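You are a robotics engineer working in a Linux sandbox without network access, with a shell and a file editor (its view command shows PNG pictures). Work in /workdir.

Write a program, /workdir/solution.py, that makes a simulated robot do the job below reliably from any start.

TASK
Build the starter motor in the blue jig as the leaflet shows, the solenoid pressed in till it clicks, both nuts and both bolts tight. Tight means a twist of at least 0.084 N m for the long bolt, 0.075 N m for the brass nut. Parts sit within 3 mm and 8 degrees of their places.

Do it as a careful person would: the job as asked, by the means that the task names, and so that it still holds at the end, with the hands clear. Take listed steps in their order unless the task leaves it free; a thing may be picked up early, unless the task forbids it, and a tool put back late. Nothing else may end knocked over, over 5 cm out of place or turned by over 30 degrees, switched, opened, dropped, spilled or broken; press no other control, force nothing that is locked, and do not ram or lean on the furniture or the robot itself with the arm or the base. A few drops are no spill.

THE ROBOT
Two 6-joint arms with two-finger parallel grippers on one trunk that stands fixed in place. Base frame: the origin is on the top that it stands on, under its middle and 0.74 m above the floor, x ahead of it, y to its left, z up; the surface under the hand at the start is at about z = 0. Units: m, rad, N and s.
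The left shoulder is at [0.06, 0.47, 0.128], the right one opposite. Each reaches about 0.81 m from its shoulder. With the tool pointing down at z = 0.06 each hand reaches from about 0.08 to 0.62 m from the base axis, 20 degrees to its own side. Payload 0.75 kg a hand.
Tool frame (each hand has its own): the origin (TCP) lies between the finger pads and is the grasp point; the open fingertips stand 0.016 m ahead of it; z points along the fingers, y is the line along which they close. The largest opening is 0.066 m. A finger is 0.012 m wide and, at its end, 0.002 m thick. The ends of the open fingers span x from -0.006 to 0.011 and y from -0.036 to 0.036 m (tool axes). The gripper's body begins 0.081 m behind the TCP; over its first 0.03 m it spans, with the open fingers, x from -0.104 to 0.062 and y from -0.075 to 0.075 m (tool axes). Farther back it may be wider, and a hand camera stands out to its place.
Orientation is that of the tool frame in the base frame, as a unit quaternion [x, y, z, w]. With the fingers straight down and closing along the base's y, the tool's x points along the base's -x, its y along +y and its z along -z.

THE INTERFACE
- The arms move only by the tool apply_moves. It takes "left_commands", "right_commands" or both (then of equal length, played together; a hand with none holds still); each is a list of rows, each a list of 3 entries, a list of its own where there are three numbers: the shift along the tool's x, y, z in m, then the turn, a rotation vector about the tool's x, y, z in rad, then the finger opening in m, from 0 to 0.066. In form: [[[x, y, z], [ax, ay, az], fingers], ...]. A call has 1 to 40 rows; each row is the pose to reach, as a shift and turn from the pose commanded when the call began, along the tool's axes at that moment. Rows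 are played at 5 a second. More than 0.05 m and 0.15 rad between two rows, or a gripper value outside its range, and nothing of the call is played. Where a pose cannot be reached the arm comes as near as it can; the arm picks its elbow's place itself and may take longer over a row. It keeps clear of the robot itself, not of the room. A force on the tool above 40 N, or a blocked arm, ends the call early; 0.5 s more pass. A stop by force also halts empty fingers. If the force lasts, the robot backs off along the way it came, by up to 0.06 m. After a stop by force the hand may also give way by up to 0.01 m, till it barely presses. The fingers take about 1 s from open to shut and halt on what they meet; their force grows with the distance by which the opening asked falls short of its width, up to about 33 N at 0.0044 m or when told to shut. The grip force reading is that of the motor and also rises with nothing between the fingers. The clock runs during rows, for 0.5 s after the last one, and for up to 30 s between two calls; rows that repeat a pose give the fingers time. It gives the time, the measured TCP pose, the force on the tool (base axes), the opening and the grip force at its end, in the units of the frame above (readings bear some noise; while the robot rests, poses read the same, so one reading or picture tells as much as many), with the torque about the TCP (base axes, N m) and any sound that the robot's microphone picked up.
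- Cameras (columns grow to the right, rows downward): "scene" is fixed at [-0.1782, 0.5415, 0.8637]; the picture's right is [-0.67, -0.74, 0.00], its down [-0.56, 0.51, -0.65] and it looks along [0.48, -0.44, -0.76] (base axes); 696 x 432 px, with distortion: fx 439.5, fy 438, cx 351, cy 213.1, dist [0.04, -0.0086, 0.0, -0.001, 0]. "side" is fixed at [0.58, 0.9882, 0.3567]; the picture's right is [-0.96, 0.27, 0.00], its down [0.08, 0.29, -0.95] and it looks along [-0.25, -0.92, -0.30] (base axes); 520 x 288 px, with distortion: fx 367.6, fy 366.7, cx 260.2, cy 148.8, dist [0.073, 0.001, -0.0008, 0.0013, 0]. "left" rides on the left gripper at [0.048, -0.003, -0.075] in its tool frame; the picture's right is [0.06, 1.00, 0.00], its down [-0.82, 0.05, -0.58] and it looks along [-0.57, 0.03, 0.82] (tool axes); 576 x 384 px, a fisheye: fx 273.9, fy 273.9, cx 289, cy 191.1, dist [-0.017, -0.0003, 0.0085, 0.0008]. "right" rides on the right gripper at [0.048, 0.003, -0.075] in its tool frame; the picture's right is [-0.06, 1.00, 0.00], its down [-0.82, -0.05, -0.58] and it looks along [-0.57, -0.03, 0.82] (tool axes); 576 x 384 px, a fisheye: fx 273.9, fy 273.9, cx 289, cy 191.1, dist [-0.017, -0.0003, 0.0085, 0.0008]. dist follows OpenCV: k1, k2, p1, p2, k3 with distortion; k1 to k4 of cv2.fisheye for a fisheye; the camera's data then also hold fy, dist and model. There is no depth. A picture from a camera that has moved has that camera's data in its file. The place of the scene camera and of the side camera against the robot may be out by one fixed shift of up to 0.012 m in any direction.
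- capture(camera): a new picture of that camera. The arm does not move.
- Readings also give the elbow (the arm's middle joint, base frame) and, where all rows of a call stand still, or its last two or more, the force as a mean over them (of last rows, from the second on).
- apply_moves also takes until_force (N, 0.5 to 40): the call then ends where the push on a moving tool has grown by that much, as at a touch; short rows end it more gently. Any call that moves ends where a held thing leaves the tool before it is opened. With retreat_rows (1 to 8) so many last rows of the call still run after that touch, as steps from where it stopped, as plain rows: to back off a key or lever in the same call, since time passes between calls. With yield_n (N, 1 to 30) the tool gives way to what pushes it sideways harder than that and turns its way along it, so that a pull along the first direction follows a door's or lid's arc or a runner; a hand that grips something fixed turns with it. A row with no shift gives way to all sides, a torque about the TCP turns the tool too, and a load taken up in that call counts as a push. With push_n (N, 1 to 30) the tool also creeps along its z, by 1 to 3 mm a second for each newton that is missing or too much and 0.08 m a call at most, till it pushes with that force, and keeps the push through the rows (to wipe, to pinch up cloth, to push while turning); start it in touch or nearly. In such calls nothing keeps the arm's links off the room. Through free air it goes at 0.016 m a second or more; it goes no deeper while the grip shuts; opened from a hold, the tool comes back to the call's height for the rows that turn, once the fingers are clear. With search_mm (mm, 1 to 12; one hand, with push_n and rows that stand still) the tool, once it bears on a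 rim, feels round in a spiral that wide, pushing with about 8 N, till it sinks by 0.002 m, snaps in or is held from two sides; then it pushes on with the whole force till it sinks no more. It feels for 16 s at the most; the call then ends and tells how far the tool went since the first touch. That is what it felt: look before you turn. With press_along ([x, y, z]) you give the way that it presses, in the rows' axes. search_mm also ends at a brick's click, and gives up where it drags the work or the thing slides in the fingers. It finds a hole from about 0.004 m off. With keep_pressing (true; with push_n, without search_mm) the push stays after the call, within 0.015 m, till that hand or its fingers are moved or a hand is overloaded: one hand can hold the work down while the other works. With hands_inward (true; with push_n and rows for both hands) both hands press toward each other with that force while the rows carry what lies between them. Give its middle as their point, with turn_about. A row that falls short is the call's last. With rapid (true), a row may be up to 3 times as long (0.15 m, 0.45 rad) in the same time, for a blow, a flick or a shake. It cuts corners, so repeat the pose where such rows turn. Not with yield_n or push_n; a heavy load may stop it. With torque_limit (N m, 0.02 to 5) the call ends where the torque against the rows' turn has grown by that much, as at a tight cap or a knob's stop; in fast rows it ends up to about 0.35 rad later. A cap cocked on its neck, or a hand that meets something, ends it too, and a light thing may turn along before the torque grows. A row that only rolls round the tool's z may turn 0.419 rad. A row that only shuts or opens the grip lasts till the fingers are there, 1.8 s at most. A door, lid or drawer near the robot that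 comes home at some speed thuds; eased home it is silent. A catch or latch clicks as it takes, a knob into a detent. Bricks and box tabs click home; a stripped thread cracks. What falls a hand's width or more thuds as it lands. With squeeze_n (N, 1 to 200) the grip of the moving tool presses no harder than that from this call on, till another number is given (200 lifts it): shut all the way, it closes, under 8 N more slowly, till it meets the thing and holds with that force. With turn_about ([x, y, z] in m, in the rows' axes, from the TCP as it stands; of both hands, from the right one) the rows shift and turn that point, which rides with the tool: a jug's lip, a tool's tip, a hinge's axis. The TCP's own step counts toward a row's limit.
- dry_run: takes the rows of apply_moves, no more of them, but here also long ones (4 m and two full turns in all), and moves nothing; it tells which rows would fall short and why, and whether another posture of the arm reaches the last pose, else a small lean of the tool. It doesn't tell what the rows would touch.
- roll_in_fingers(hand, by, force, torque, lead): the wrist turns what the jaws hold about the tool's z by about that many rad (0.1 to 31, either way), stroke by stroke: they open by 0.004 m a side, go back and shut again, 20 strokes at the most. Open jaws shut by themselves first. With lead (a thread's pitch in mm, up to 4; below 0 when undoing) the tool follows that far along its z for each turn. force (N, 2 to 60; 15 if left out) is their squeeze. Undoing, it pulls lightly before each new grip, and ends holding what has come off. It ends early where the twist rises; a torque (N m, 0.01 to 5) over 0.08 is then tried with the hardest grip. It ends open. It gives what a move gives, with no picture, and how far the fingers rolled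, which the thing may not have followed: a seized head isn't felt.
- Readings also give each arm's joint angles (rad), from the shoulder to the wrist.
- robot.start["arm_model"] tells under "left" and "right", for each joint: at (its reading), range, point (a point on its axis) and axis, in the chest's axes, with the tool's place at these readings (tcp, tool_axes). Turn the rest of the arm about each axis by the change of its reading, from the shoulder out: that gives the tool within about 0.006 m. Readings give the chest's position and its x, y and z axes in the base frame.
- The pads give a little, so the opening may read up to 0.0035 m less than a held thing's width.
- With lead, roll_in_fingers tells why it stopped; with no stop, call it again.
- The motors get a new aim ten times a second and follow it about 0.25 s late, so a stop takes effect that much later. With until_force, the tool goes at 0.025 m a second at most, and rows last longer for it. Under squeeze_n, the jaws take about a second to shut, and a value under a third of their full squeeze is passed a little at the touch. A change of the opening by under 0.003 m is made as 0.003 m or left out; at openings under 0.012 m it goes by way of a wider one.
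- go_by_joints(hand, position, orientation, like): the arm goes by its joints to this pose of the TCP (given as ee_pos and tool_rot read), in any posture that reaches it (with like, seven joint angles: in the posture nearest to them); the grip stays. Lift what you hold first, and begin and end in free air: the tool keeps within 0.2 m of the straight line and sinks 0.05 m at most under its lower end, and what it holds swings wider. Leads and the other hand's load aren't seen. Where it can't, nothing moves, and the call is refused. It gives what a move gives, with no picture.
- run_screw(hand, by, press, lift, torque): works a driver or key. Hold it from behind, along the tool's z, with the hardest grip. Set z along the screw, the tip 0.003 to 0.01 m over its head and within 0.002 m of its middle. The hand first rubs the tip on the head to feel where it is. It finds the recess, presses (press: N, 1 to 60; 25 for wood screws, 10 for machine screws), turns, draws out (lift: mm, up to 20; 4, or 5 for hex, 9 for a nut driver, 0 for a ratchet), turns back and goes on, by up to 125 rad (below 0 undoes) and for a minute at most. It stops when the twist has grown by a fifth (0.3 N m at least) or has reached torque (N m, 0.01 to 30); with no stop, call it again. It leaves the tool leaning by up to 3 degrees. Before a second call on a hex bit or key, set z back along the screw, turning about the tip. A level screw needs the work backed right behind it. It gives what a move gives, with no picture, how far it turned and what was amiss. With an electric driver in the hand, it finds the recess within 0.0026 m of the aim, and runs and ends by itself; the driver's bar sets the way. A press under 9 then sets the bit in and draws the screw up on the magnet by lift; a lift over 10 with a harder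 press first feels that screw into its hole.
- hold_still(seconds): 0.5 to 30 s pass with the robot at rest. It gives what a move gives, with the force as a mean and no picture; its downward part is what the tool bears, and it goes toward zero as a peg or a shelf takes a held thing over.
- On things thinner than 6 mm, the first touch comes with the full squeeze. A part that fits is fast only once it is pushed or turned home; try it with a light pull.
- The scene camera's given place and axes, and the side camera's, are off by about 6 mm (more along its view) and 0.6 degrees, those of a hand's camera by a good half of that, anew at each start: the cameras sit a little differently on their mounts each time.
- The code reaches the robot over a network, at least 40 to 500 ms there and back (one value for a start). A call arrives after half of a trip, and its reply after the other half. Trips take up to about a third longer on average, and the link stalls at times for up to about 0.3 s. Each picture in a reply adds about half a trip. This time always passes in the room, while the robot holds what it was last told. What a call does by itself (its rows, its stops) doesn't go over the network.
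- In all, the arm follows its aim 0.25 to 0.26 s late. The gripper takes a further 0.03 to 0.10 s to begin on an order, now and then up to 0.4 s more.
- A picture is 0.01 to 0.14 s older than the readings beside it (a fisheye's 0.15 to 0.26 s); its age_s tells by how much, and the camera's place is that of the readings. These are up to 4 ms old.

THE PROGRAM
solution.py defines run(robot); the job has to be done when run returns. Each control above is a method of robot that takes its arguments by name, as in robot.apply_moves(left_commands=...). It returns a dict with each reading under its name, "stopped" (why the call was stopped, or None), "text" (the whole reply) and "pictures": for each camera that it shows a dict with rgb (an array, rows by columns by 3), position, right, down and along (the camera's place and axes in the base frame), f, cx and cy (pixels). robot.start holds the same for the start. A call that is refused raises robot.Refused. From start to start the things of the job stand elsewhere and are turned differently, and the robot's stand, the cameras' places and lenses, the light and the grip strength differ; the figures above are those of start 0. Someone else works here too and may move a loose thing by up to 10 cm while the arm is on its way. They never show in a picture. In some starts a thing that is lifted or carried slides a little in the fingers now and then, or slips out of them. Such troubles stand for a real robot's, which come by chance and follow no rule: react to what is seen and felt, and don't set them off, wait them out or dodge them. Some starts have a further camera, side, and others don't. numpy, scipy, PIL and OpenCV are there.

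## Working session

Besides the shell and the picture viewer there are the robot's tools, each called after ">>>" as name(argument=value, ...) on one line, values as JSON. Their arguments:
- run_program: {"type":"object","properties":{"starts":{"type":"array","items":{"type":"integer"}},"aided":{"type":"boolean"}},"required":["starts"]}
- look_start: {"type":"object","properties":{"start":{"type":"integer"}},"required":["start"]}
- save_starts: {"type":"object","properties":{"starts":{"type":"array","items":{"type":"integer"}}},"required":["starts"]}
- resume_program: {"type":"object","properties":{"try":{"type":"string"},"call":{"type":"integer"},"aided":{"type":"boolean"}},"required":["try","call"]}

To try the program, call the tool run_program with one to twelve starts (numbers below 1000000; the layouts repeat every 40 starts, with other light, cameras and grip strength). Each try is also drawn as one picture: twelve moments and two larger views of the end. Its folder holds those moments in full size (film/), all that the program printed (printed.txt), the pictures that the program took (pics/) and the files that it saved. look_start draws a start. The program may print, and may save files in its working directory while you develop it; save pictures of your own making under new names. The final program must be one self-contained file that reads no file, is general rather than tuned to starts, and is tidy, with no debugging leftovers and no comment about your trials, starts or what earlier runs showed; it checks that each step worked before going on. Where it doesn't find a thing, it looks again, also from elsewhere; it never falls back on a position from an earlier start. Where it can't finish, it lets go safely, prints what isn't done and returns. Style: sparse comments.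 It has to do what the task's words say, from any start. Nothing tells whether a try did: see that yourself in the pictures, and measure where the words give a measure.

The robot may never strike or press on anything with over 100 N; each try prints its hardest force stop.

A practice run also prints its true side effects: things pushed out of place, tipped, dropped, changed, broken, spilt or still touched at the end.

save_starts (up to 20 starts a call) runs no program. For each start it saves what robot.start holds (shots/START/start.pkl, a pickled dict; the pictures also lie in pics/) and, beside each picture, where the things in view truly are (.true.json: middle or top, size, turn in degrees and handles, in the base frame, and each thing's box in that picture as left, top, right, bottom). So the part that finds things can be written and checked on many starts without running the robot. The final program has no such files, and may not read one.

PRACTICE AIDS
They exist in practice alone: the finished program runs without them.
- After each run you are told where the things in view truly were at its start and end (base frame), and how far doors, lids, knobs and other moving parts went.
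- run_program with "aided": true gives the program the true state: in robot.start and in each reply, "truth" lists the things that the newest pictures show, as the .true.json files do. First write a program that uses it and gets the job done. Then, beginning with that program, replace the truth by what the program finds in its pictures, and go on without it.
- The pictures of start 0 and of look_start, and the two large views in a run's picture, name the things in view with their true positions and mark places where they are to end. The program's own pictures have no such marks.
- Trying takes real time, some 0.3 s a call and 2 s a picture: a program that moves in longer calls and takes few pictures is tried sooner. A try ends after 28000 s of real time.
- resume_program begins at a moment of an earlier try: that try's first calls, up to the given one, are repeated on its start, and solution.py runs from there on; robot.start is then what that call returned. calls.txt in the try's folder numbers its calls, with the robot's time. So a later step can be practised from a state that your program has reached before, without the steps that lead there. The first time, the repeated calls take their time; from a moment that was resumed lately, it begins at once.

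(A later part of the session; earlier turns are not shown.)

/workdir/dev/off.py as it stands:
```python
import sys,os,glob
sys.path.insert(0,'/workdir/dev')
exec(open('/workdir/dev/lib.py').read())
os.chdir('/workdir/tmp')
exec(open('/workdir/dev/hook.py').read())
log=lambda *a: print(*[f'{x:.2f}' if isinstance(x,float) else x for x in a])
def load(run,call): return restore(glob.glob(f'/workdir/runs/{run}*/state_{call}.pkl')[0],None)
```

```bash
cd /workdir; cat dev/hook.py; cat dev/x8.py; cat dev/go.sh; cat dev/u4.py; cat dev/mock.py
```

```text
# ---- dev hooks
import pickle, time, os, sys, io, traceback
np.set_printoptions(precision=1, suppress=True, linewidth=170)
import collections
NAMES=collections.defaultdict(str,{'nose casting':'nose','pinion clutch':'pinion','ring gear':'ring','planet carrier':'carrier','planet gear':'planet','bearing plate':'bearing','armature':'armature','magnet barrel':'barrel','solenoid plunger':'plunger','brush plate':'brushes','brush cover':'cover','new solenoid':'solenoid','long bolt':'bolt','brass nut':'nut','square block':'pad','bolt block':'stand'})
class Dev: calls=0; t0=time.time(); simt=0; truth=[]; n=0; wait=0; log=None; pics=True; met=set(); all={}
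def log(*a):
    if Dev.log is None: Dev.log=open('log.txt','a')
    print(f'[{Dev.calls} {Dev.simt:.0f}s]',*[f'{x:.2f}' if isinstance(x,float) else x for x in a],file=Dev.log,flush=True)
def tw(T): x=untwist(T); return np.r_[x[:3]/MM,x[3:]/DEG]
class Proxy:
    def __init__(s,r): s._r=r; s.start=r.start; s.Refused=r.Refused; Dev.truth=r.start.get('truth',[])
    def __getattr__(s,n):
        f=getattr(s._r,n)
        def g(**k):
            t=time.time(); r=f(**k); Dev.wait+=time.time()-t; Dev.calls+=1; Dev.simt=r.get('time',Dev.simt)
            if r.get('truth'):
                Dev.truth=r['truth']
                for t in Dev.truth:
                    Dev.all[t['name'],tuple(t['centre'])]=t
                    if t['name'] not in Dev.met: Dev.met.add(t['name']); open('met.txt','a').write(str(t)+'\n')
            odd=[l for l in r['text'].split('\n') if ('short' in l or not l.startswith(('left_','right_','time','chest','left ','right '))) and l.strip() and 'stops so far' not in l and not l.startswith('stopped')]
            if r['stopped'] or (odd and n!='capture'): log('  reply',n,r['stopped'],' | '.join(odd)[:400])
            return r
        return g
class Pk(pickle.Pickler):
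    def persistent_id(s,o):
        if isinstance(o,Proxy): return 'robot'
        if isinstance(o,Shape): return next(n[5:] for n in list(globals()) if n.startswith('make_') and n[5:] in Dev.shapes and shape_of(n[5:]) is o)
        if isinstance(o,type) and o.__name__ in globals() and globals()[o.__name__] is o and o.__module__==Arm.__module__: return 'class:'+o.__name__
Dev.shapes={n[5:] for n in list(globals()) if n.startswith('make_') and n!='make_way'}
def checkpoint(obj,tag):
    with open(f'state_{Dev.calls}.pkl','wb') as f: Pk(f).dump((obj,Dev.calls))
    log('CHECKPOINT',tag,Dev.calls,f'real {time.time()-Dev.t0:.0f} wait {Dev.wait:.0f} cpu {time.process_time():.0f}')
def restore(path,robot):
    u=pickle.Unpickler(open(path,'rb')); 
    class U(pickle.Unpickler):
        def persistent_load(s,k): return robot if k=='robot' else globals()[k[6:]] if k.startswith('class:') else shape_of(k)
    obj,Dev.calls=U(open(path,'rb')).load()
    if isinstance(obj,tuple): return obj
    for a in obj.room.arms: a.__dict__.setdefault('pressing',False); a.__dict__.setdefault('popped',False)
    obj.__dict__.setdefault('clicked',None); obj.room.posts[obj.room.posts[:,3]==0.19,3]=0.175
    for t in obj.room.things: t.__dict__.setdefault('tries',0)
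    for _,x in obj.todo: x.__dict__.setdefault('screwing',None)
    return obj
def overlay(sights,tag):
    pics={}
    for s in sights: pics.setdefault(id(s.picture),[]).append(s)
    Dev.n+=1; out=[]
    for ss in pics.values():
        pic=ss[0].picture; im=cv2.resize((255*(pic.rgb/255.)**0.75).astype(np.uint8),None,fx=2,fy=2,interpolation=cv2.INTER_CUBIC)
        for s in ss:
            if len(s.k)<1: continue
            uv=((pic.pixels(apply(s.relative(),s.shape.points[s.k]))+0.25)*2).round().astype(int); uv=uv[((uv>=0)&(uv<pic.size*2-1)).all(1)]
            c=(255,0,0) if any(isinstance(l,Guess) for l in s.place) else (0,255,0)
            im[uv[:,1],uv[:,0]]=c; im[uv[:,1],uv[:,0]+1]=c; im[uv[:,1]+1,uv[:,0]]=c
        out.append(im[:768,:1152])
    if out: os.makedirs('ov',exist_ok=True); cv2.imwrite(f'ov/{Dev.calls:04d}_{Dev.n}{tag}.jpg',np.hstack(out)[:,:,::-1],[1,88])
_fit=fit
def fit(sights,guesses,*a,**k):
    _fit(sights,guesses,*a,**k)
    if Dev.pics: overlay(sights,'')
_learn=Room.learn
def learn(self,views):
    _learn(self,views); r=np.array([tw(inv(v.arm.frames(v.q)[-1])@v.tool.T) for v in views]); log('learn',len(views),np.sqrt((r**2).mean(0)),'trunk',tw(twist(self.errors[36:]))[[0,1,5]])
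Room.learn=learn
def truepose(t):
    sh=shape_of(NAMES[t['name']]); R=rz(t['yaw']*DEG)
    if t['name']=='brush plate': R=R@turn(-t['tilt']*DEG*np.cross(EZ,unit((*EYE,0))))
    return pose(t['centre'])@R@pose(-sh.middle)

_route=Room.route
def route(self,arm,goal,level,*a):
    t=time.process_time(); p=_route(self,arm,goal,level,*a)
    if arm.held: T=arm.frames(p)[-1]@arm.grip; log('route',level,len(p),'tilt',float(np.arccos(np.clip(T[:,2,2],-1,1)).max()/DEG),arm.q,goal,time.process_time()-t)
    return p
Room.route=route

WEIGH=True
def weigh(arm,T):
    if not WEIGH or PARTS[arm.held.name].weight<1: return
    fs=[]
    for z in (0.03,0.0,0.03,0.0): arm.go(shift(z=z)@T,0.06); fs.append(arm.force[2])
    log('weigh',arm.held.name,np.array(fs),np.mean(fs))

def dev_screw(s): return [(t['centre'][2],t['yaw']) for t in Dev.truth if NAMES[t['name']]==s.name and norm(t['centre']-s.middle)<0.016]

def dev_true(room,thing,T):
    n=[t for t in Dev.truth if t['name']=='nose casting']; mine=room.named('nose')
    if n and mine and mine[0].seated: Dev.off=mine[0].middle-n[0]['centre']
    m=apply(T,thing.shape.middle)-getattr(Dev,'off',0)
    return [('est-true',(m-t['centre'])/MM,t['tilt'],round(lean_of(T)/DEG,1)) for t in Dev.truth if NAMES[t['name']]==thing.name and norm(t['centre']-m)<0.02]
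Dev.tried=[]

RESUME=None; PRE=''; STOP=0; MAXTROUBLE=99; MAXTIME=3600; SKIP=True
import resource
class Halt(Exception): pass
def dev_trouble(job):
    Dev.troubles=getattr(Dev,'troubles',0)+1
    if Dev.troubles>MAXTROUBLE or Dev.simt>MAXTIME: raise Halt()
def quiet(f):
    def g(*a,**k):
        was,Dev.pics=Dev.pics,False
        try: return f(*a,**k)
        finally: Dev.pics=was
    return g
survey,recognise,find_turn=quiet(survey),quiet(recognise),quiet(find_turn)
def work(job):
    if not job.room.things: survey(job.room,['rack','pad','stand',*(seat.name for seat in seats())])
    skipped=[]
    while len(job.todo)>STOP:
        action,seat=job.todo[0]; checkpoint(job,f'{action} {seat.name} rss {resource.getrusage(0).ru_maxrss//1000}')
        try: getattr(job,action)(seat)
        except Halt: raise
        except Exception as t:
            print('FAILED',action,seat.name,'at',Dev.calls,t); log('FAILED',action,seat.name,t)
            if not isinstance(t,Trouble): traceback.print_exc(file=sys.stdout)
            if not SKIP or seat.name in ('nose','carrier','solenoid','cover') and action=='place' or Dev.simt>MAXTIME: raise Trouble('dev')
            job.empty_hands(seat); skipped.append(seat)
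            job.todo=[job.todo[0]]+[x for x in job.todo[1:] if x[1] is not seat or action!='place']
        job.todo.pop(0); job.mend()
        log('TRUTH',[(t['name'],t['centre'],t['yaw'],t['tilt']) for t in Dev.truth if NAMES[t['name']] in (seat.name,seat.socket.name)])
    checkpoint(job,'end')
def run(robot):
    robot=Proxy(robot)
    try:
        job=restore(RESUME,robot) if RESUME else Job(robot)
        room=job.room; exec(PRE)
        try: work(job); print('built',round(Dev.simt))
        except (Trouble,Halt) as t: print('stopped',t,round(Dev.simt),len(job.todo))
        if not STOP: job.clear_away()
    except Exception: traceback.print_exc(file=sys.stdout)
#!/bin/bash
# go.sh RUN CALL extra-python files...
echo -e "\nRESUME=$( [ "$1" = - ] && echo None || echo "'$(ls -d /workdir/runs/$1* | head -1)/state_$2.pkl'")\n$3" > /workdir/dev/opt.py
shift 3; python3 /workdir/dev/build.py hook.py "$@" opt.py; python3 -c "import ast;ast.parse(open('/workdir/solution.py').read())"
exec(open('/workdir/dev/mock.py').read())
L=[]; log=lambda *a:L.append(a)
job,m=mock('052_start45',755)
for _ in range(10):
    action,seat=job.todo[0]
    if action=='place':
        _t=Fitter.take
        def take(self,arm,thing,grasp,width,*a): m.width=width; _t(self,arm,thing,grasp,width,*a)
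        Fitter.take=take
    else:
        m.width=THREADS[seat.name].flats; m.turned=getattr(seat,'tt',0); m.total=0.0075/THREADS[seat.name].pitch*6.28
    n=m.n; L.clear(); t=time.time(); getattr(job,action)(seat); job.todo.pop(0); job.mend(); seat.tt=m.turned*(action!='place')
    if action=='place': Fitter.take=_t
    print(action,seat.name,m.n-n,'calls',sum(a[0]=='stroke' for a in L),'strokes',round(time.time()-t,1),seat.screwing and round(seat.screwing.left*1e3,2),[a[1] for a in L if 'TROUBLE' in a[0]])
job.clear_away()
exec(open('/workdir/dev/off.py').read())
Dev.pics=False
st=pickle.load(open(sorted(glob.glob('/workdir/shots/*/start.pkl'))[0],'rb'))
class Mock:
    class Refused(Exception): pass
    def __init__(s,job):
        s.job=job; s.aim={a.name:a.aim.copy() for a in job.room.arms}; s.gap={a.name:a.gap for a in job.room.arms}; s.width=0.02; s.turned=0; s.total=99; s.n=0
    def reply(s,stopped=None):
        r={'stopped':stopped,'text':stopped or 'snap'}; s.n+=1
        for a in s.job.room.arms:
            q=joints_for(inv(a.shoulder)@s.aim[a.name])-a.sag; T=links(a.shoulder,q)[-1]; n=a.name
            r.update({n+'_ee_pos':T[:3,3],n+'_tool_rot':Rotation.from_matrix(T[:3,:3]).as_quat(),n+'_joint angles':np.insert(q*np.where(np.array(JOINT_AXES)==2,-a.side,1),2,0),n+'_finger_gap':s.gap[n],n+'_wrist_force':[0,0,0],n+'_torque':[0,0,0],n+'_grip_force':1})
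        return r
    def apply_moves(s,**k):
        for n in ('left','right'):
            rows=k.get(n+'_commands')
            if rows:
                assert 1<=len(rows)<=40
                X=np.array([[0]*6]+[r[0]+r[1] for r in rows]); d=np.diff(X,axis=0)
                assert np.linalg.norm(d[:,:3],axis=1).max()<0.05
                if 'torque_limit' in k:
                    assert np.abs(d[:,5]).max()<0.419
                    if rows[-1][2]==0:
                        if s.turned+X[-1,5]>s.total: s.aim[n]=s.aim[n]@rz(s.total-s.turned); s.turned=s.total; return s.reply('the torque grew')
                        s.turned+=X[-1,5]
                s.aim[n]=s.aim[n]@twist(X[-1]); s.gap[n]=max(rows[-1][2],s.width if s.gap[n]>=s.width else 0)
        return s.reply()
    def go_by_joints(s,hand,position,orientation,like): s.aim[hand]=pose(position,Rotation.from_quat(orientation).as_matrix()); return s.reply()
    def capture(s,camera): return {'pictures':st['pictures']}
def mock(run,call):
    job=load(run,call); m=Mock(job); job.room.robot=m
    for a in job.room.arms: a.robot=m
    return job,m
_f=fit
def fit(sights,guesses,*a):
    was=[g.T for g in guesses]; _f(sights,guesses,*a)
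    for g,T in zip(guesses,was): g.T=g.prior; g.spread=g.spread*0.01
_h=hunt
def hunt(s,g,*a): _h(s,g,200); g.T=g.prior
agreement=lambda *a:0.6
def dev_trouble(job): import traceback; traceback.print_exc(limit=-2)
```

```bash
cd /workdir; cat src/i_skills.py
```

```text
# ---------------------------------------------------------------- handling parts

class Fitter:
    def __init__(self, room):
        self.room = room

    def study(self, views, subjects=None, socket=None):
        """Fits the hands, the motor's play on the jig, the subjects' guesses and the part that is to be entered."""
        room, subjects, jig = self.room, subjects or {}, self.room.named('jig')[0]
        built = [t for t in room.things if t.seated and t not in subjects]
        motor = Guess(np.eye(4), (0.0005, 0.0005, 0.0001), (0.001, 0.001, 0.005), jig.middle)
        own = {t: Guess(t.T, (0.0004, 0.0004, 0.0002), (0.004, 0.004, 0.05)) for t in built if t is socket and t.name != 'nose'}
        chains = {t: [motor, own.get(t, t.T)] for t in built if not t.covered} | subjects
        sights = sights_of(room, views, [jig, *chains], chains)
        for view in views:
            hunt([s for s in sights if s.view is view and s.thing not in subjects], view.tool)
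        guesses = [*own.values(), *(chain[-1] for chain in subjects.values())]
        for guess in [*own.values(), *(link for chain in subjects.values() for link in chain * len(chain))]:
            hunt(sights, guess)
        fit(sights, [motor, *guesses, *(view.tool for view in views)], (2.5, 2, 1.5, 1, 0.7))
        for t in built:
            t.T = motor.T @ (own[t].T if t in own else t.T)
        log('  study', *[f'{v.arm.name[0]}{tw(v.tool.prior @ inv(v.tool.prior) @ twist(v.tool.moved()))[:3]} {agreement([s for s in sights if s.thing not in subjects], None, v):.2f}' for v in views], 'motor', (apply(motor.T, jig.middle) - jig.middle)[:2] / MM, *[tw(twist(g.moved()))[[0, 1, 5]] for g in own.values()])
        for view in views:
            if view.q is view.arm.q:
                view.arm.correct(view.tool.T)
        return sights

    def watch(self, arm, target, postures, way, anew=False):
        """Brings the other hand's camera to where it sees the target, looking along this way or against it."""
        room, watcher = self.room, self.room.other(arm)
        q, frames = viewpoints(watcher, target, [0.15, 0.18, 0.21, 0.26], [15, 30, 45, 60], 0.15)
        balls = np.concatenate([room.balls(arm, posture) for posture in postures])
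        score = (3 if anew else 1.5) * np.abs(frames[:, :3, 2] @ unit(way * [1, 1, 0])) - np.abs(frames[:, 2, 2] + 0.5)
        score += np.minimum(slack(q) / 0.2, 1) - 8 * np.linalg.norm(frames[:, :3, 3] - target, axis=1)
        score += 0.4 * (not anew) * (np.abs(q - watcher.q).max(1) < 0.25) - 0.1 * np.abs(q - watcher.q).max(1)
        hidden = np.zeros(len(q), bool)
        for thing in room.things:
            if thing.seated and not thing.covered:
                eyes, spot = apply(inv(thing.T), frames[:, :3, 3]), apply(inv(thing.T), target)
                hidden |= thing.shape.hides(spot + 0.008 * unit(eyes - spot), eyes)
        score -= 4 * hidden
        if watcher.opening < OPEN:
            watcher.set_fingers(OPEN)
        if not room.visit(watcher, q[np.argsort(-score)], balls):
            room.make_way(arm, postures)

    def locate(self, arm, thing, doubt):
        """Fits a loose thing in the hand's camera; tells how far it is from where it was thought to be."""
        view, twirl = View(arm), 0.3 if thing.name in THREADS else 0.04 + 15 * doubt
        guess = Guess(thing.T, (doubt, doubt, 0.001), (0.02, 0.02, twirl), thing.shape.middle)
        sights = sights_of(self.room, [view], [thing], {thing: [guess]})
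        hunt(sights, guess)
        fit(sights, [guess, view.tool], (3, 2, 1.5, 1, 0.7))
        log('locate', thing.name, (apply(guess.T, thing.shape.middle) - thing.middle) / MM, tw(guess.T @ inv(thing.T))[3:], 'tool', tw(inv(arm.tool) @ view.tool.T), agreement(sights))
        if agreement(sights) < 0.33:
            thing.lost = True
            raise Trouble(f"the {thing.name} isn't where it was")
        thing.T = guess.T
        arm.correct(view.tool.T)
        return guess.moved()

    def take(self, arm, thing, grasp, width, height, spare):
        room, grasp = self.room, inv(thing.T) @ shift(z=height) @ thing.T @ grasp
        arm.forget()
        before = arm.solve(thing.T @ grasp @ shift(z=-BACK))
        room.make_way(arm, [before, arm.solve(thing.T @ grasp)])
        arm.set_fingers(width + spare)
        room.travel(arm, before)
        turned = norm(self.locate(arm, thing, 0.005)[3:]) > 0.2
        if turned and not has_room(room, arm, thing.T @ grasp, width, [(0, spare, 0)]):
            raise Trouble(f'the {thing.name} is turned otherwise than it seemed')
        arm.go(thing.T @ grasp @ shift(z=-0.028), 0.08, 0.0015)
        self.locate(arm, thing, 0.0015)
        for height in (0, 0.0015, 0.003):
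            arm.go(shift(z=height) @ thing.T @ grasp, 0.04, 0.001)
            log('at grasp', tw(inv(thing.T @ grasp) @ arm.tool), arm.force)
            if norm((arm.tool - thing.T @ grasp)[:3, 3]) > 0.004 + height:
                break
            for opening in (width + 0.003, width - 0.001):
                if 0.012 < opening < arm.opening - 0.003:
                    arm.set_fingers(opening)
            arm.set_fingers(0)
            log('gap', arm.gap / MM, width / MM, arm.squeeze, tw(inv(thing.T @ grasp) @ arm.tool))
            if arm.gap < width + 0.004:
                break
            arm.set_fingers(width + spare)
        if arm.opening or abs(arm.gap - width) > 0.004 or arm.gap < 0.0008:
            arm.set_fingers(width + spare)
            arm.go(arm.tool @ shift(z=-BACK), 0.08)
            raise Trouble(f'the fingers missed the {thing.name}')
        if thing.name in THREADS and arm.gap < THREADS[thing.name].flats + 0.0006:
            grasp = rz(-wrap(heading(grasp[:3, 1]) - np.pi / 2, np.pi / 3)) @ grasp
        above = shift(z=room.lift(thing)) @ arm.tool
        arm.hold(thing, inv(grasp), width, PARTS[thing.name].weight)
        arm.go(above, 0.06)
        self.look_held(arm)

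    def fit_grip(self, arm, view, grip, place, angle):
        """Fits the held part in one view, within these spreads; gives its agreement there and the grip."""
        guess = Guess(grip, place, angle, apply(inv(grip), (PAD, 0, 0.01)))
        sights = sights_of(self.room, [view], [arm.held], {arm.held: [view.tool if view.arm is arm else arm.tool, guess]})
        for _ in range(1 + (np.max(place) > 0.003)):
            hunt(sights, guess)
        fit(sights, [guess], (2.5, 2, 1.5, 1, 0.7))
        return agreement(sights), guess.T

    def follow_slide(self, own, *others):
        """Takes up a new grip where the views plainly show that the part has slid; gives the best fit near the grip."""
        arm, swing = own.arm, 0.015 + 0.012 * own.arm.load
        near, grip = self.fit_grip(arm, own, arm.grip, (0.0015, 0.0006, 0.0015), (0.01, swing, 0.03))
        far, slid = self.fit_grip(arm, own, arm.grip, (0.006, 0.0006, 0.006), (0.01, min(4 * swing, 0.25), 0.12))
        gain = far - near
        for view in others * (gain > 0.06):
            gain += self.fit_grip(arm, view, slid, 0.002, 0.015)[0] - self.fit_grip(arm, view, grip, 0.002, 0.015)[0]
        log('held', arm.held.name, tw(inv(arm.grip) @ grip), near, far, gain, tw(inv(arm.grip) @ slid) if far > near + 0.03 else '')
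        if gain > (0.2 if arm.held.shape.rough else 0.12):
            arm.grip = grip = slid
        return grip

    def look_held(self, arm):
        arm.grip = self.follow_slide(View(arm))

    def look_over(self, arm, seat, around=False):
        """Fits the held part against the work, from two sides or, if asked or if those don't do, from three."""
        watcher, thing = self.room.other(arm), arm.held
        views = [View(arm), View(watcher)]
        self.follow_slide(*views)
        while True:
            if around:
                self.watch(arm, arm.foot, [arm.q], np.cross((watcher.tool @ watcher.mount)[:3, 2], EZ), True)
                views.append(View(watcher))
            grip = Guess(arm.grip, 0.001, 0.03, apply(inv(arm.grip), (PAD, 0, 0.01)))
            sights = self.study(views, {thing: [views[0].tool, grip]}, seat.socket)
            log('over', thing.name, tw(inv(arm.grip) @ grip.T), *[agreement(sights, thing, v) for v in views], dev_true(self.room, thing, arm.tool @ grip.T))
            arm.grip = grip.T
            if around or np.linalg.eigvalsh(views[0].tool.spread[:3, :3])[-1] < 0.0015 ** 2:
                return
            around = True

    def lower(self, arm, path, height):
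        """Lowers the held part along a path in light steps, pressing at its end; tells how far above the height it stays."""
        floor, stride = path(height)[2, 3], 0.009
        while True:
            left = arm.foot[2] - floor
            goal = max(0, left - left / np.ceil(max(left, 0.001) / stride))
            arm.go(path(height + goal) @ inv(arm.grip), 0.04, free=False)
            log('  lower', goal / MM, (arm.part - path(height + goal))[:3, 3] / MM, arm.force, arm.gap / MM)
            caught, stride = arm.foot[2] - floor > goal + 0.0035, 0.012
            if caught or goal < 1e-4:
                break
        if height == 0 and not (caught and arm.held.name == 'bolt') and goal < 1e-4:
            arm.go(path(-0.005) @ inv(arm.grip), 0.04, free=False)
            log('  pressed', (arm.part - path(0))[:3, 3] / MM, arm.force, arm.gap / MM)
        return arm.foot[2] - floor

    def line_up(self, arm, seat, height, around=False):
        for _ in range(3):
            self.look_over(arm, seat, around or seat.name == 'bolt')
            miss, around = untwist(inv(seat.at(height)) @ arm.part), False
            log('  gate', miss[:3] / MM, miss[3:] / DEG)
            arm.hover(seat.at(height))
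            if norm(miss[:2]) < 0.0025 and norm(miss[3:5]) < 0.03:
                break

    def feed(self, arm, seat, height):
        """Lowers the part to this height; where it catches, lifts it a little and tries the likeliest other spot."""
        def path(z):
            return pose(aside[:3]) @ seat.at(z) @ turn(aside[3:])

        rng, aside = self.room.rng, np.zeros(6)
        spots = rng.normal(0, 0.0008, (300, 2))
        near = np.exp(-np.linalg.norm(spots[:, None] - spots, axis=-1) ** 2 / 0.0006 ** 2)
        chance, caught = np.ones(len(spots)), np.inf
        for attempt in range(12):
            above = self.lower(arm, path, height)
            if seat.name == 'bolt' and not height:
                self.look_over(arm, seat)
                above = arm.foot[2] - seat.at(0)[2, 3]
                log('  gauge', above / MM)
            if above < (0.0035 if height else seat.slop):
                return
            if above < caught - 0.003:
                chance[:], caught = 1, above
            log('  caught', above / MM, aside[:2] / MM)
            chance *= 1 - 0.7 * np.exp(-np.linalg.norm(spots - aside[:2], axis=1) ** 2 / 0.0007 ** 2)
            clear = height + above + 0.004
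            arm.go(path(clear + 0.001) @ inv(arm.grip), 0.03, free=False)
            if attempt % 3 == 0 or seat.name == 'bolt':
                self.line_up(arm, seat, clear, around=attempt > 0)
            if attempt:
                aside = np.r_[spots[(near @ chance).argmax()], 0, rng.normal(0, 0.005, 3)]
                arm.hover(path(clear))
        raise Trouble(f"the {arm.held.name} doesn't go in")

    def insert(self, arm, seat, height, spare):
        postures = [arm.solve(seat.at(z) @ inv(arm.grip)) for z in (height, seat.gates[0])]
        across, watched, planned = arm.frames(postures[0])[-1][:3, 1], seat.gates[0], arm.grip
        watcher, spot = self.room.other(arm), seat.at(watched - 0.004)[:3, 3]
        self.watch(arm, spot, [arm.q, *postures], across)
        post = watcher.q
        self.room.travel(arm, arm.solve(seat.at(watched + HOVER) @ inv(arm.grip)))
        if np.abs(watcher.q - post).max() > 0.1:
            self.watch(arm, spot, [arm.q, *postures], across)
        self.line_up(arm, seat, watched + HOVER / 2)
        for gate, below in zip(seat.gates, [*seat.gates[1:], height]):
            arm.hover(seat.at(gate), 0.002)
            if gate < watched - 0.05:
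                self.watch(arm, seat.at(gate - 0.004)[:3, 3], postures, across)
            self.line_up(arm, seat, gate)
            slid = norm(untwist(arm.grip @ inv(planned)) * [1, 1, 1, 0.04, 0.04, 0.04]) > 0.005
            if slid and not has_room(self.room, arm, seat.at(0) @ inv(arm.grip), arm.width, [(height, spare, 0)]):
                raise Trouble(f'the {seat.name} has slid too far in the fingers')
            self.feed(arm, seat, below)
        log('down', tw(inv(seat.at(0)) @ arm.part))
        self.let_go(arm, spare)

    def withdraw(self, arm):
        """Lifts the held part out of whatever it is in."""
        arm.held.T = arm.part
        if (rise := self.room.lift(arm.held)) > LIFT or arm.foot[2] < 0.3:
            with contextlib.suppress(Trouble):
                arm.go(shift(z=rise) @ arm.tool, 0.05)

    def set_down(self, arm, plan):
        room, thing = self.room, arm.held
        for _ in range(3):
            goal, (height, spare) = plan.goal_on_bench(arm)
            above = arm.solve(shift(z=LIFT) @ goal @ inv(arm.grip))
            room.make_way(arm, [above, arm.solve(goal @ inv(arm.grip))])
            room.travel(arm, above)
            self.look_held(arm)
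            if np.isfinite(reachable(arm, goal @ inv(arm.grip), 0.01)):
                break
        arm.go(shift(z=0.012) @ goal @ inv(arm.grip), 0.05, 0.002)
        self.lower(arm, lambda z: shift(z=z) @ goal, height)
        self.let_go(arm, spare)
        thing.T = shift(*(thing.T - goal)[:2, 3]) @ goal
        self.locate(arm, thing, 0.003)
        thing.examined = True

    def let_go(self, arm, spare):
        arm.load = 0.0
        arm.go(arm.tool, 0.03, free=False)
        arm.release()
        arm.set_fingers(arm.width + spare)
        arm.go(arm.tool @ shift(z=-BACK), 0.08)

    def inspect(self, thing, seat):
        """Tells whether a part sits in its seat; where it seems not to, both cameras look again from elsewhere."""
        return self.judge(thing, seat) or self.look_into(thing, seat)

    def judge(self, thing, seat):
        """Fits the part in its seat, and proud of it or askew; tells whether it sits in its seat."""
        views, fits = [View(arm) for arm in self.room.arms], []
        guess = Guess(seat.at(0), (0.001, 0.001, 0.0012), (0.015, 0.015, 0.04), thing.shape.middle)
        sights = self.study(views, {thing: [guess]})
        seen, thing.T = agreement(sights, thing), guess.T
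        for height, lean in [(0.003, 0.05)] + [(0.006, 0.15), (0.015, 0.15), (0.03, 0.15)] * (seen < 0.45):
            higher = Thing(thing.name, seat.at(height))
            thing.lost, sights = True, settle(self.room, views, higher, 0.003, 0.2, lean)
            fits.append((credit(sights), higher.T))
        better, T = max(fits, key=lambda entry: entry[0])
        if better > max(seen + 0.12, 0.4):
            seen, thing.T = better, T
        miss = untwist(inv(seat.at(0)) @ thing.T)
        log('inspect', thing.name, tw(twist(miss)), seen, better)
        askew = norm(miss[3:5]) > 0.09 or PARTS[thing.name].keyed and abs(miss[5]) > 0.1
        aside = min(norm(apply(twist(miss), z * EZ)[:2]) for z in (0, thing.shape.high[2]))
        thing.lost, thing.examined = seen < 0.27, True
        level = -0.004 < miss[2] < (0.002 if thing.name == 'bolt' else 0.003)
        thing.seated = level and aside < 0.003 - min(miss[2], 0) and not askew and not thing.lost
        if thing.seated:
            thing.T = seat.at(0) @ twist(np.r_[np.clip(miss[:3] / 2, -0.001, 0.001), 0, 0, miss[5]])
        return thing.seated

    def look_into(self, thing, seat):
        """Looks from two sides whether a part is in its seat."""
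        target = seat.at(0.01)[:3, 3] + thing.shape.middle[2] * EZ
        for arm in self.room.arms:
            view_of(self.room, arm, target, (0.2, 0.25), (45, 60), unit((0, -arm.side, -1.2)))
        last = thing.T
        if not self.judge(thing, seat) and thing.lost:
            thing.T = last
        return thing.seated

    @contextlib.contextmanager
    def touching(self, arm, spot, turns, costs):
        """Rests the shut fingertips on the spot, in the best of these orientations, and takes them away afterwards."""
        ends = apply(turns, [(PAD - PAD_HALF, 0, TIP), (PAD + PAD_HALF, 0, TIP)])
        share = 0.5 + 0.5 * np.tanh((ends[:, 0, 2:] - ends[:, 1, 2:]) / 0.001)
        tools = turns.copy()
        tools[:, :3, 3] = spot - ends[:, 0] - share * (ends[:, 1] - ends[:, 0])
        arm.forget()
        score = rate(self.room, arm, tools, np.zeros(len(tools)), 0.02, [(0.004, 0, 0)])[0] - costs
        if not np.isfinite(score.max()):
            raise Trouble(f"the {arm.name} hand can't get to where it has to press")
        tool = tools[score.argmax()]
        self.room.make_way(arm, arm.solve(np.array([tool, tool @ shift(z=-BACK)])))
        arm.set_fingers(0.03)
        self.room.travel(arm, arm.solve(tool @ shift(z=-BACK)))
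        self.study([View(arm)])
        arm.go(tool @ shift(z=-0.04), 0.06, 0.0015)
        self.study([View(arm)])
        arm.set_fingers(0)
        try:
            arm.go(shift(z=0.003) @ tool, 0.04, 0.0012)
            log('poise', score.max(), tw(inv(tool) @ arm.tool))
            if norm((arm.tool - tool)[:2, 3]) > 0.003:
                raise Trouble(f'the {arm.name} fingers met something on their way')
            arm.go(shift(z=-0.003) @ tool, 0.03, free=False)
            yield arm.q
        finally:
            arm.press(arm.q, 0)
            arm.go(shift(z=0.015) @ tool @ shift(z=-0.04), 0.06, 0.006)

    def click_in(self, solenoid, nose):
        """One hand holds the nose down by its flange, so that it can't tip while the other presses."""
        (left, right), level = self.room.arms, pose(axes=nose.T[:3, :3])
        slants = [(a, t, r) for a in range(-30, 31, 15) for t in (35, 45, 55) for r in (90, 270)]
        turns = np.array([level @ rz(a * DEG) @ ry(-t * DEG) @ rz(r * DEG) @ DOWN for a, t, r in slants])
        with self.touching(left, apply(nose.T, (-0.0425, 0, 0.0192)), turns, 0) as holding:
            left.press(holding, 12)
            log('  hold', left.force, tw(inv(left.frames(holding)[-1]) @ left.tool))
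            slants = [(a, t, r) for t in (0, 10, 20, 30) for a in range(0, 360 if t else 1, 30) for r in range(0, 360, 90)]
            turns = np.array([level @ turn(t * DEG * np.r_[polar(1, a), 0]) @ rz(r * DEG) @ DOWN for a, t, r in slants])
            with self.touching(right, apply(solenoid.T, (-0.003, 0, 0.0758)), turns, np.array(slants)[:, 1] / 50) as pushing:
                for force in (14, 22, 27, 32):
                    if not self.room.latched:
                        right.press(pushing, force)
                        log('  push', force, right.force, (right.tool - right.frames(pushing)[-1]) @ (0, 0, TIP, 1) / MM)
```

```bash
cd /workdir; cat src/j_screws.py src/l_job.py
```

```text
# ---------------------------------------------------------------- nuts and bolts

class Thread:
    """A screw's pitch, the fingers' gap on its flats and on its flange, and the height for the fingertips, in mm."""

    def __init__(self, *sizes):
        self.pitch, self.flats, self.flange, self.hold = np.array(sizes) * MM


THREADS = {'nut': Thread(1.25, 12.3, 16.4, 4), 'bolt': Thread(0.8, 9.5, 12.9, 128.4)}
ENGAGED, LOOSE = 0.007, 0.0195
TWIST = 0.12


class Screwing:
    """Runs a screw down and tightens it with strokes of the wrist, telling its height by counting the turns."""

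    def __init__(self, fitter, seat):
        self.fitter, self.room, self.screw, self.seat = fitter, fitter.room, seat.thing, seat
        self.thread, self.arm, self.slant = THREADS[seat.name], None, None
        self.left, self.higher, self.stalls, self.misses = ENGAGED, 0.0, 0, 0

    @property
    def height(self):
        return max(self.left, 0) + self.higher

    @property
    def place(self):
        return shift(*self.seat.at(-ENGAGED)[:3, 3]) @ shift(z=self.height)

    def posture(self, arm, slant, back=0.0):
        """Joint angles that put the wrist's axis through the screw's flats."""
        flats = self.place @ shift(z=self.thread.hold + 0.002)
        return arm.solve(flats @ slant @ shift(z=0.002 - TIP - back - arm.tip[2, 3]) @ arm.tip)

    def window(self, arm, slant):
        """The best span for the wrist, one that keeps the fingers free and near level: its merit and both ends."""
        angles = np.linspace(-2.9, 2.9, 59)
        q = np.c_[np.tile(self.posture(arm, slant, 0.003)[:5], (len(angles), 1)), angles]
        free = np.min([self.room.clearance(arm, q, gap, 0.003, [self.screw], np.zeros((0, 4)))
                       for gap in (self.thread.flange, LOOSE)], 0)
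        rocking = np.abs(arm.frames(q)[-1][:, 2, 1])
        merit = np.minimum(np.minimum(free / 0.003, (0.33 - rocking) / 0.12), 1)
        return max((merit[i:j + 1].min() + 0.25 * np.log(j - i) - 0.003 * abs(angles[i] - arm.q[5]), angles[i], angles[j])
                   for i in range(len(angles)) for j in range(i + 6, min(i + 47, len(angles))))

    def choose_hand(self):
        """Takes the hand and the slant that have the best window with the least lean and a bent elbow."""
        tilts, ways = (a.ravel() for a in np.meshgrid(np.arange(0, 33, 2) * DEG, AZIMUTHS * DEG, indexing='ij'))
        slants, options = spin(2, ways) @ spin(1, tilts) @ spin(2, -ways) @ DOWN, []
        for arm in self.room.arms:
            arm.forget()
            q = np.array([self.posture(arm, slants, back) for back in (0, 0.015)]) * [1, 1, 1, 1, 1, 0]
            score = np.where(slack(q).min(0) > 0.02, -tilts - 2 * np.maximum(0.9 - q[0, :, 2], 0) ** 2, -np.inf)
            for _ in range(5):
                k = score.argmax()
                if np.isfinite(score[k]):
                    options.append((score[k] + 0.3 * self.window(arm, shift(z=-self.height) @ slants[k])[0], arm, slants[k]))
                score[slants[:, :3, 2] @ slants[k, :3, 2] > np.cos(4.5 * DEG)] = -np.inf
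        if not options:
            raise Trouble(f'neither hand can turn the {self.screw.name}')
        _, self.arm, self.slant = max(options, key=lambda option: option[0])
        log('driver', self.arm.name, lean_of(self.slant @ DOWN) / DEG, self.posture(self.arm, self.slant)[2], np.array(self.window(self.arm, self.slant)) * [10, 57, 57])

    def look(self):
        """Finds where the hand stands to the motor."""
        guess = Guess(self.place @ rz(heading(self.screw.T[:3, 0])), (0.0003, 0.0003, 0.002), (0.003, 0.003, 0.3))
        sights = self.fitter.study([View(self.arm)], {self.screw: [guess]}, self.seat.socket)
        log('  look', self.left / MM, self.higher / MM, tw(inv(self.place) @ guess.T)[:3], agreement(sights, self.screw), dev_screw(self.screw))
        self.screw.T = self.place @ rz(heading(guess.T[:3, 0]))
        if agreement(sights) < 0.25:
            self.arm.forget()
            raise Trouble("the motor isn't where it was")

    def centre(self):
        arm = self.arm
        for _ in range(6):
            q = np.r_[self.posture(arm, self.slant)[:5], arm.q[5]]
            miss = (arm.frames(q)[-1] - arm.tool)[:3, 3]
            log('  centre', miss / MM)
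            if norm(miss * [1, 1, 0.7]) < 0.001:
                break
            arm.follow([q], 0.03)

    def feel(self):
        """The fingers' gap tells whether they hold the flats, or are too low or too high for that."""
        gap, thread = self.arm.gap, self.thread
        if gap < thread.flats - 0.0012:
            self.higher, self.misses = max(self.higher - 0.0012, -0.0015 - max(self.left, 0)), self.misses + 1
            raise Trouble(f'the fingers came off the {self.screw.name}')
        if gap > thread.flange + 0.002:
            raise Trouble(f'the fingers met something beside the {self.screw.name}')
        self.misses, self.higher = 0, self.higher + 0.0004 if gap > thread.flange - 0.0009 else 0.96 * self.higher

    def open_fingers(self):
        for _ in range(2):
            if self.arm.gap < LOOSE - 0.0015 or self.arm.opening < LOOSE:
                self.arm.relax(LOOSE, squeeze_n=200)

    def twist_home(self, last):
        """Turns on slowly with the hardest grip; tells whether the twist stopped that twice running."""
        arm, stops = self.arm, 0
        arm.set_fingers(0, squeeze_n=200)
        while stops == 1 or not stops and arm.aimed[5] < last - 0.05:
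            stopped = arm.roll(min(max(last, arm.q[5] + 0.3), JOINT_HIGH[5] + 0.1), 0.04, TWIST)
            log('  tighten', bool(stopped), arm.q[5] / DEG, arm.gap / MM, arm.torque[2])
            self.feel()
            stops = stops + 1 if 'torque' in stopped else 0
        return stops == 2

    def stroke(self, short):
        """Takes the screw anew and turns it; tells whether it came tight."""
        arm, per_radian = self.arm, self.thread.pitch / (2 * np.pi)
        _, first, last = self.window(arm, self.slant)
        if arm.roll(first, 0.4, 0.12):
            raise Trouble('the open fingers caught on something')
        self.centre()
        last = min(last, first + (self.left - short) / per_radian + 0.1) if short else last
        near = self.left - (last - first) * per_radian < 0.0008
        arm.relax(0, squeeze_n=18 if near else 10)
        log('  grip', arm.gap / MM, arm.force)
        self.feel()
        start, stopped = arm.q[5], ''
        try:
            stopped = arm.roll(last, 0.12 if near else 0.4, 0.06)
            tight = 'torque' in stopped and self.twist_home(last)
        finally:
            share = 1 if arm.gap > self.thread.flats - 0.0012 else 0.7 if stopped else 0
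            self.left -= (arm.q[5] - start) * per_radian * share
        log('stroke', first / DEG, last / DEG, (arm.q[5] - start) / DEG, tight, arm.gap / MM, arm.force, self.left / MM, (arm.tool[2, 3] - TIP - self.place[2, 3] - self.thread.hold) / MM)
        self.feel()
        self.open_fingers()
        self.stalls = self.stalls + 1 if tight else 0
        return tight

    def run(self, short=0.0):
        """Tells whether the screw is home and tight, or as far short of that as asked."""
        self.choose_hand()
        arm, room = self.arm, self.room
        over = np.r_[self.posture(arm, self.slant, 0.015)[:5], self.window(arm, self.slant)[1]]
        room.make_way(arm, [over, np.r_[over[:5], over[5] + 2], np.r_[over[:5], over[5] + 4]])
        arm.set_fingers(LOOSE + 0.004)
        room.travel(arm, over)
        self.look()
        try:
            self.centre()
            arm.set_fingers(LOOSE)
            looked = np.inf
            while self.left > (short or -ENGAGED):
                if self.left < looked - 0.002:
                    self.look()
                    looked = self.left
                if self.stroke(short):
                    if self.left > 0.002 and self.stalls < 3:
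                        raise Trouble(f'the {self.screw.name} stalled early')
                    return True
            return bool(short)
        finally:
            self.open_fingers()
            arm.go(arm.tool @ shift(z=-0.025), 0.06)
            self.screw.T = self.place @ rz(heading(self.screw.T[:3, 0]))


# ---------------------------------------------------------------- the job

def seats():
    """The leaflet's steps."""
    return [
        Seat('nose', 'jig', (0, 0, 42.9), [19]),
        Seat('pinion', 'nose', (0, 0, -22.8), [97], drop=24),
        Seat('ring', 'nose', (0, 0, 55.6), [17], hides=['pinion']),
        Seat('carrier', 'nose', (0, 0, -1.1), [88, 66], drop=24),
        *[Seat('planet', 'carrier', (*pin, 64.7), [21], drop=9) for pin in PLANET_PINS],
        Seat('bearing', 'nose', (0, 0, 77.6), [9], slop=1.5, hides=['carrier', 'planet']),
        Seat('armature', 'nose', (0, 0, 63.6), [31]),
        Seat('barrel', 'nose', (0, 0, 67.6), [122, 26], hides=['ring', 'bearing']),
        Seat('plunger', 'nose', (*SIDE_BORE, 41.2), [31], drop=12),
        Seat('solenoid', 'nose', (*SIDE_BORE, 62), [31, 11], hides=['plunger']),
        Seat('brushes', 'nose', (0, 0, 157.6), [36, 20]),
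        Seat('nut', 'solenoid', (*STUDS[0], 89.8), [14], drop=9),
        Seat('nut', 'solenoid', (*STUDS[1], 87), [16.8], drop=9),
        Seat('cover', 'nose', (0, 0, 157.4), [33, 15], hides=['armature']),
        *[Seat('bolt', 'nose', (*ear, 63.9), [123, 7], slop=1.9, through='cover') for ear in EARS]]


class Job:
    def __init__(self, robot):
        self.room, self.todo = Room(robot), []
        self.fitter = Fitter(self.room)
        *parts, one, other = seats()
        self.catch = next(seat for seat in parts if seat.name == 'solenoid')
        for seat in parts:
            after = {'solenoid': ['click'], 'nut': ['tighten']}.get(seat.name, [])
            self.todo += [(action, seat) for action in ['place', *after]]
        self.todo += [('place', one), ('place', other), ('snug', other), ('tighten', one), ('tighten', other)]

    def work(self):
        if not self.room.things:
            survey(self.room, ['rack', 'pad', 'stand', *(seat.name for seat in seats())])
        while self.todo:
            action, seat = self.todo[0]
            checkpoint(self, action + ' ' + seat.name)
            getattr(self, action)(seat)
            self.todo.pop(0)
            self.mend()

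    def mend(self):
        """Presses the solenoid in again if it was heard to pop out."""
        if not self.room.latched and ('click', self.catch) not in self.todo:
            self.click(self.catch)

    def loose(self, seat):
        """The part to take next; it is looked for if it has got lost, and elsewhere if it can't be taken where it seems to be."""
        things = [t for t in self.room.named(seat.name) if not t.seated]
        thing = min(things, key=lambda t: (not t.lost, norm(t.middle - seat.on.middle)))
        thing.tries += 1
        shunned = [thing.middle] * (thing.tries == 5)
        thing.lost |= bool(shunned)
        if thing.lost and norm((thing.middle - seat.at(0)[:3, 3])[:2]) < 0.04:
            self.fitter.look_into(thing, seat)
        for way, spots in zip(WAYS_OF_LOOKING, (shunned, [])):
            if thing.lost:
                search(self.room, thing, way, spots)
        return thing

    def carry(self, thing, seat, failed):
        """Takes a part to its seat or, where it has to be taken anew for that, to a free spot on the bench."""
        fitter = self.fitter
        examine(self.room, thing)
        plan = Plan(self.room, thing, seat)
        arm, k, way, direct = plan.pick(failed)
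        failed.append((arm, k))
        fitter.take(arm, thing, plan.part.tools[k], plan.part.widths[k], *way)
        for _ in range(3 * direct):
            arm.forget()
            if way := plan.way_in(arm):
                try:
                    fitter.insert(arm, seat, *way)
                    fitter.inspect(thing, seat)
                    return
                except Trouble as trouble:
                    log('TROUBLE in insert', trouble)
                    if not arm.held:
                        raise
                    fitter.withdraw(arm)
        fitter.set_down(arm, Plan(self.room, thing, seat) if direct else plan)
        failed.clear()

    def empty_hands(self, seat):
        for arm in self.room.arms:
            if arm.held:
                self.fitter.withdraw(arm)
                self.fitter.set_down(arm, Plan(self.room, arm.held, seat))

    def place(self, seat):
        seat.find_in(self.room)
        failed, reason = [], "it didn't stay there"
        for _ in range(12):
            try:
                self.empty_hands(seat)
                thing = self.loose(seat)
                if thing.lost:
                    reason = "it wasn't found"
                    break
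                if not thing.seated:
                    self.carry(thing, seat, failed)
                if thing.seated:
                    seat.thing, seat.screwing = thing, None
                    for other in self.room.things:
                        other.covered |= other.name in seat.hides
                    return
            except Trouble as trouble:
                reason = trouble
                log('TROUBLE', trouble)
                dev_trouble(self)
        raise Trouble(f"the {seat.name} couldn't be put in its place: {reason}")

    def click(self, seat):
        for attempt in range(5):
            if self.room.latched:
                seat.thing.T = shift(z=seat.at(-0.0012)[2, 3] - seat.thing.T[2, 3]) @ seat.thing.T
                return
            if attempt and not self.fitter.look_into(seat.thing, seat):
                self.place(seat)
            with contextlib.suppress(Trouble):
                self.fitter.click_in(seat.thing, seat.on)
        if not self.room.latched:
            raise Trouble("the solenoid didn't click")

    def snug(self, seat):
        """Leaves a bolt just short of home, so that the cover stays level while the other one is tightened."""
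        self.tighten(seat, 0.0018)

    def tighten(self, seat, short=0.0):
        """Runs a screw home; one that is gone, or whose thread hasn't caught, is put on anew."""
        reason = "it didn't come tight"
        for _ in range(16):
            screwing = seat.screwing = seat.screwing or Screwing(self.fitter, seat)
            try:
                if screwing.run(short):
                    return
            except Trouble as trouble:
                reason = trouble
                log('TROUBLE', trouble)
                dev_trouble(self)
            if screwing.misses > 4 or screwing.left <= -ENGAGED:
                if screwing.misses <= 4 and screwing.higher < 0.003:
                    break
                seat.thing.seated, seat.thing.lost, seat.thing.T = False, True, seat.at(0)
                self.place(seat)
        raise Trouble(f"a {seat.name} didn't run home: {reason}")

    def clear_away(self):
        """Sets down what is still held and takes both hands away."""
        for _ in range(2):
            with contextlib.suppress(Trouble):
                if self.todo:
                    self.empty_hands(self.todo[0][1])
        for arm in self.room.arms:
            with contextlib.suppress(Trouble):
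                if arm.held:
                    self.fitter.lower(arm, lambda z, T=arm.part: shift(z=z - T[2, 3]) @ T, 0)
                    self.fitter.let_go(arm, 0.01)
                self.room.rise(arm)
            with contextlib.suppress(Trouble):
                self.room.park(arm)


def run(robot):
    job = Job(robot)
    try:
        job.work()
        print('The starter motor is built.')
    except Trouble as trouble:
        print(f'Stopped: {trouble}. Not done:', ', '.join(f'{action} {seat.name}' for action, seat in job.todo))
    finally:
        job.clear_away()
```

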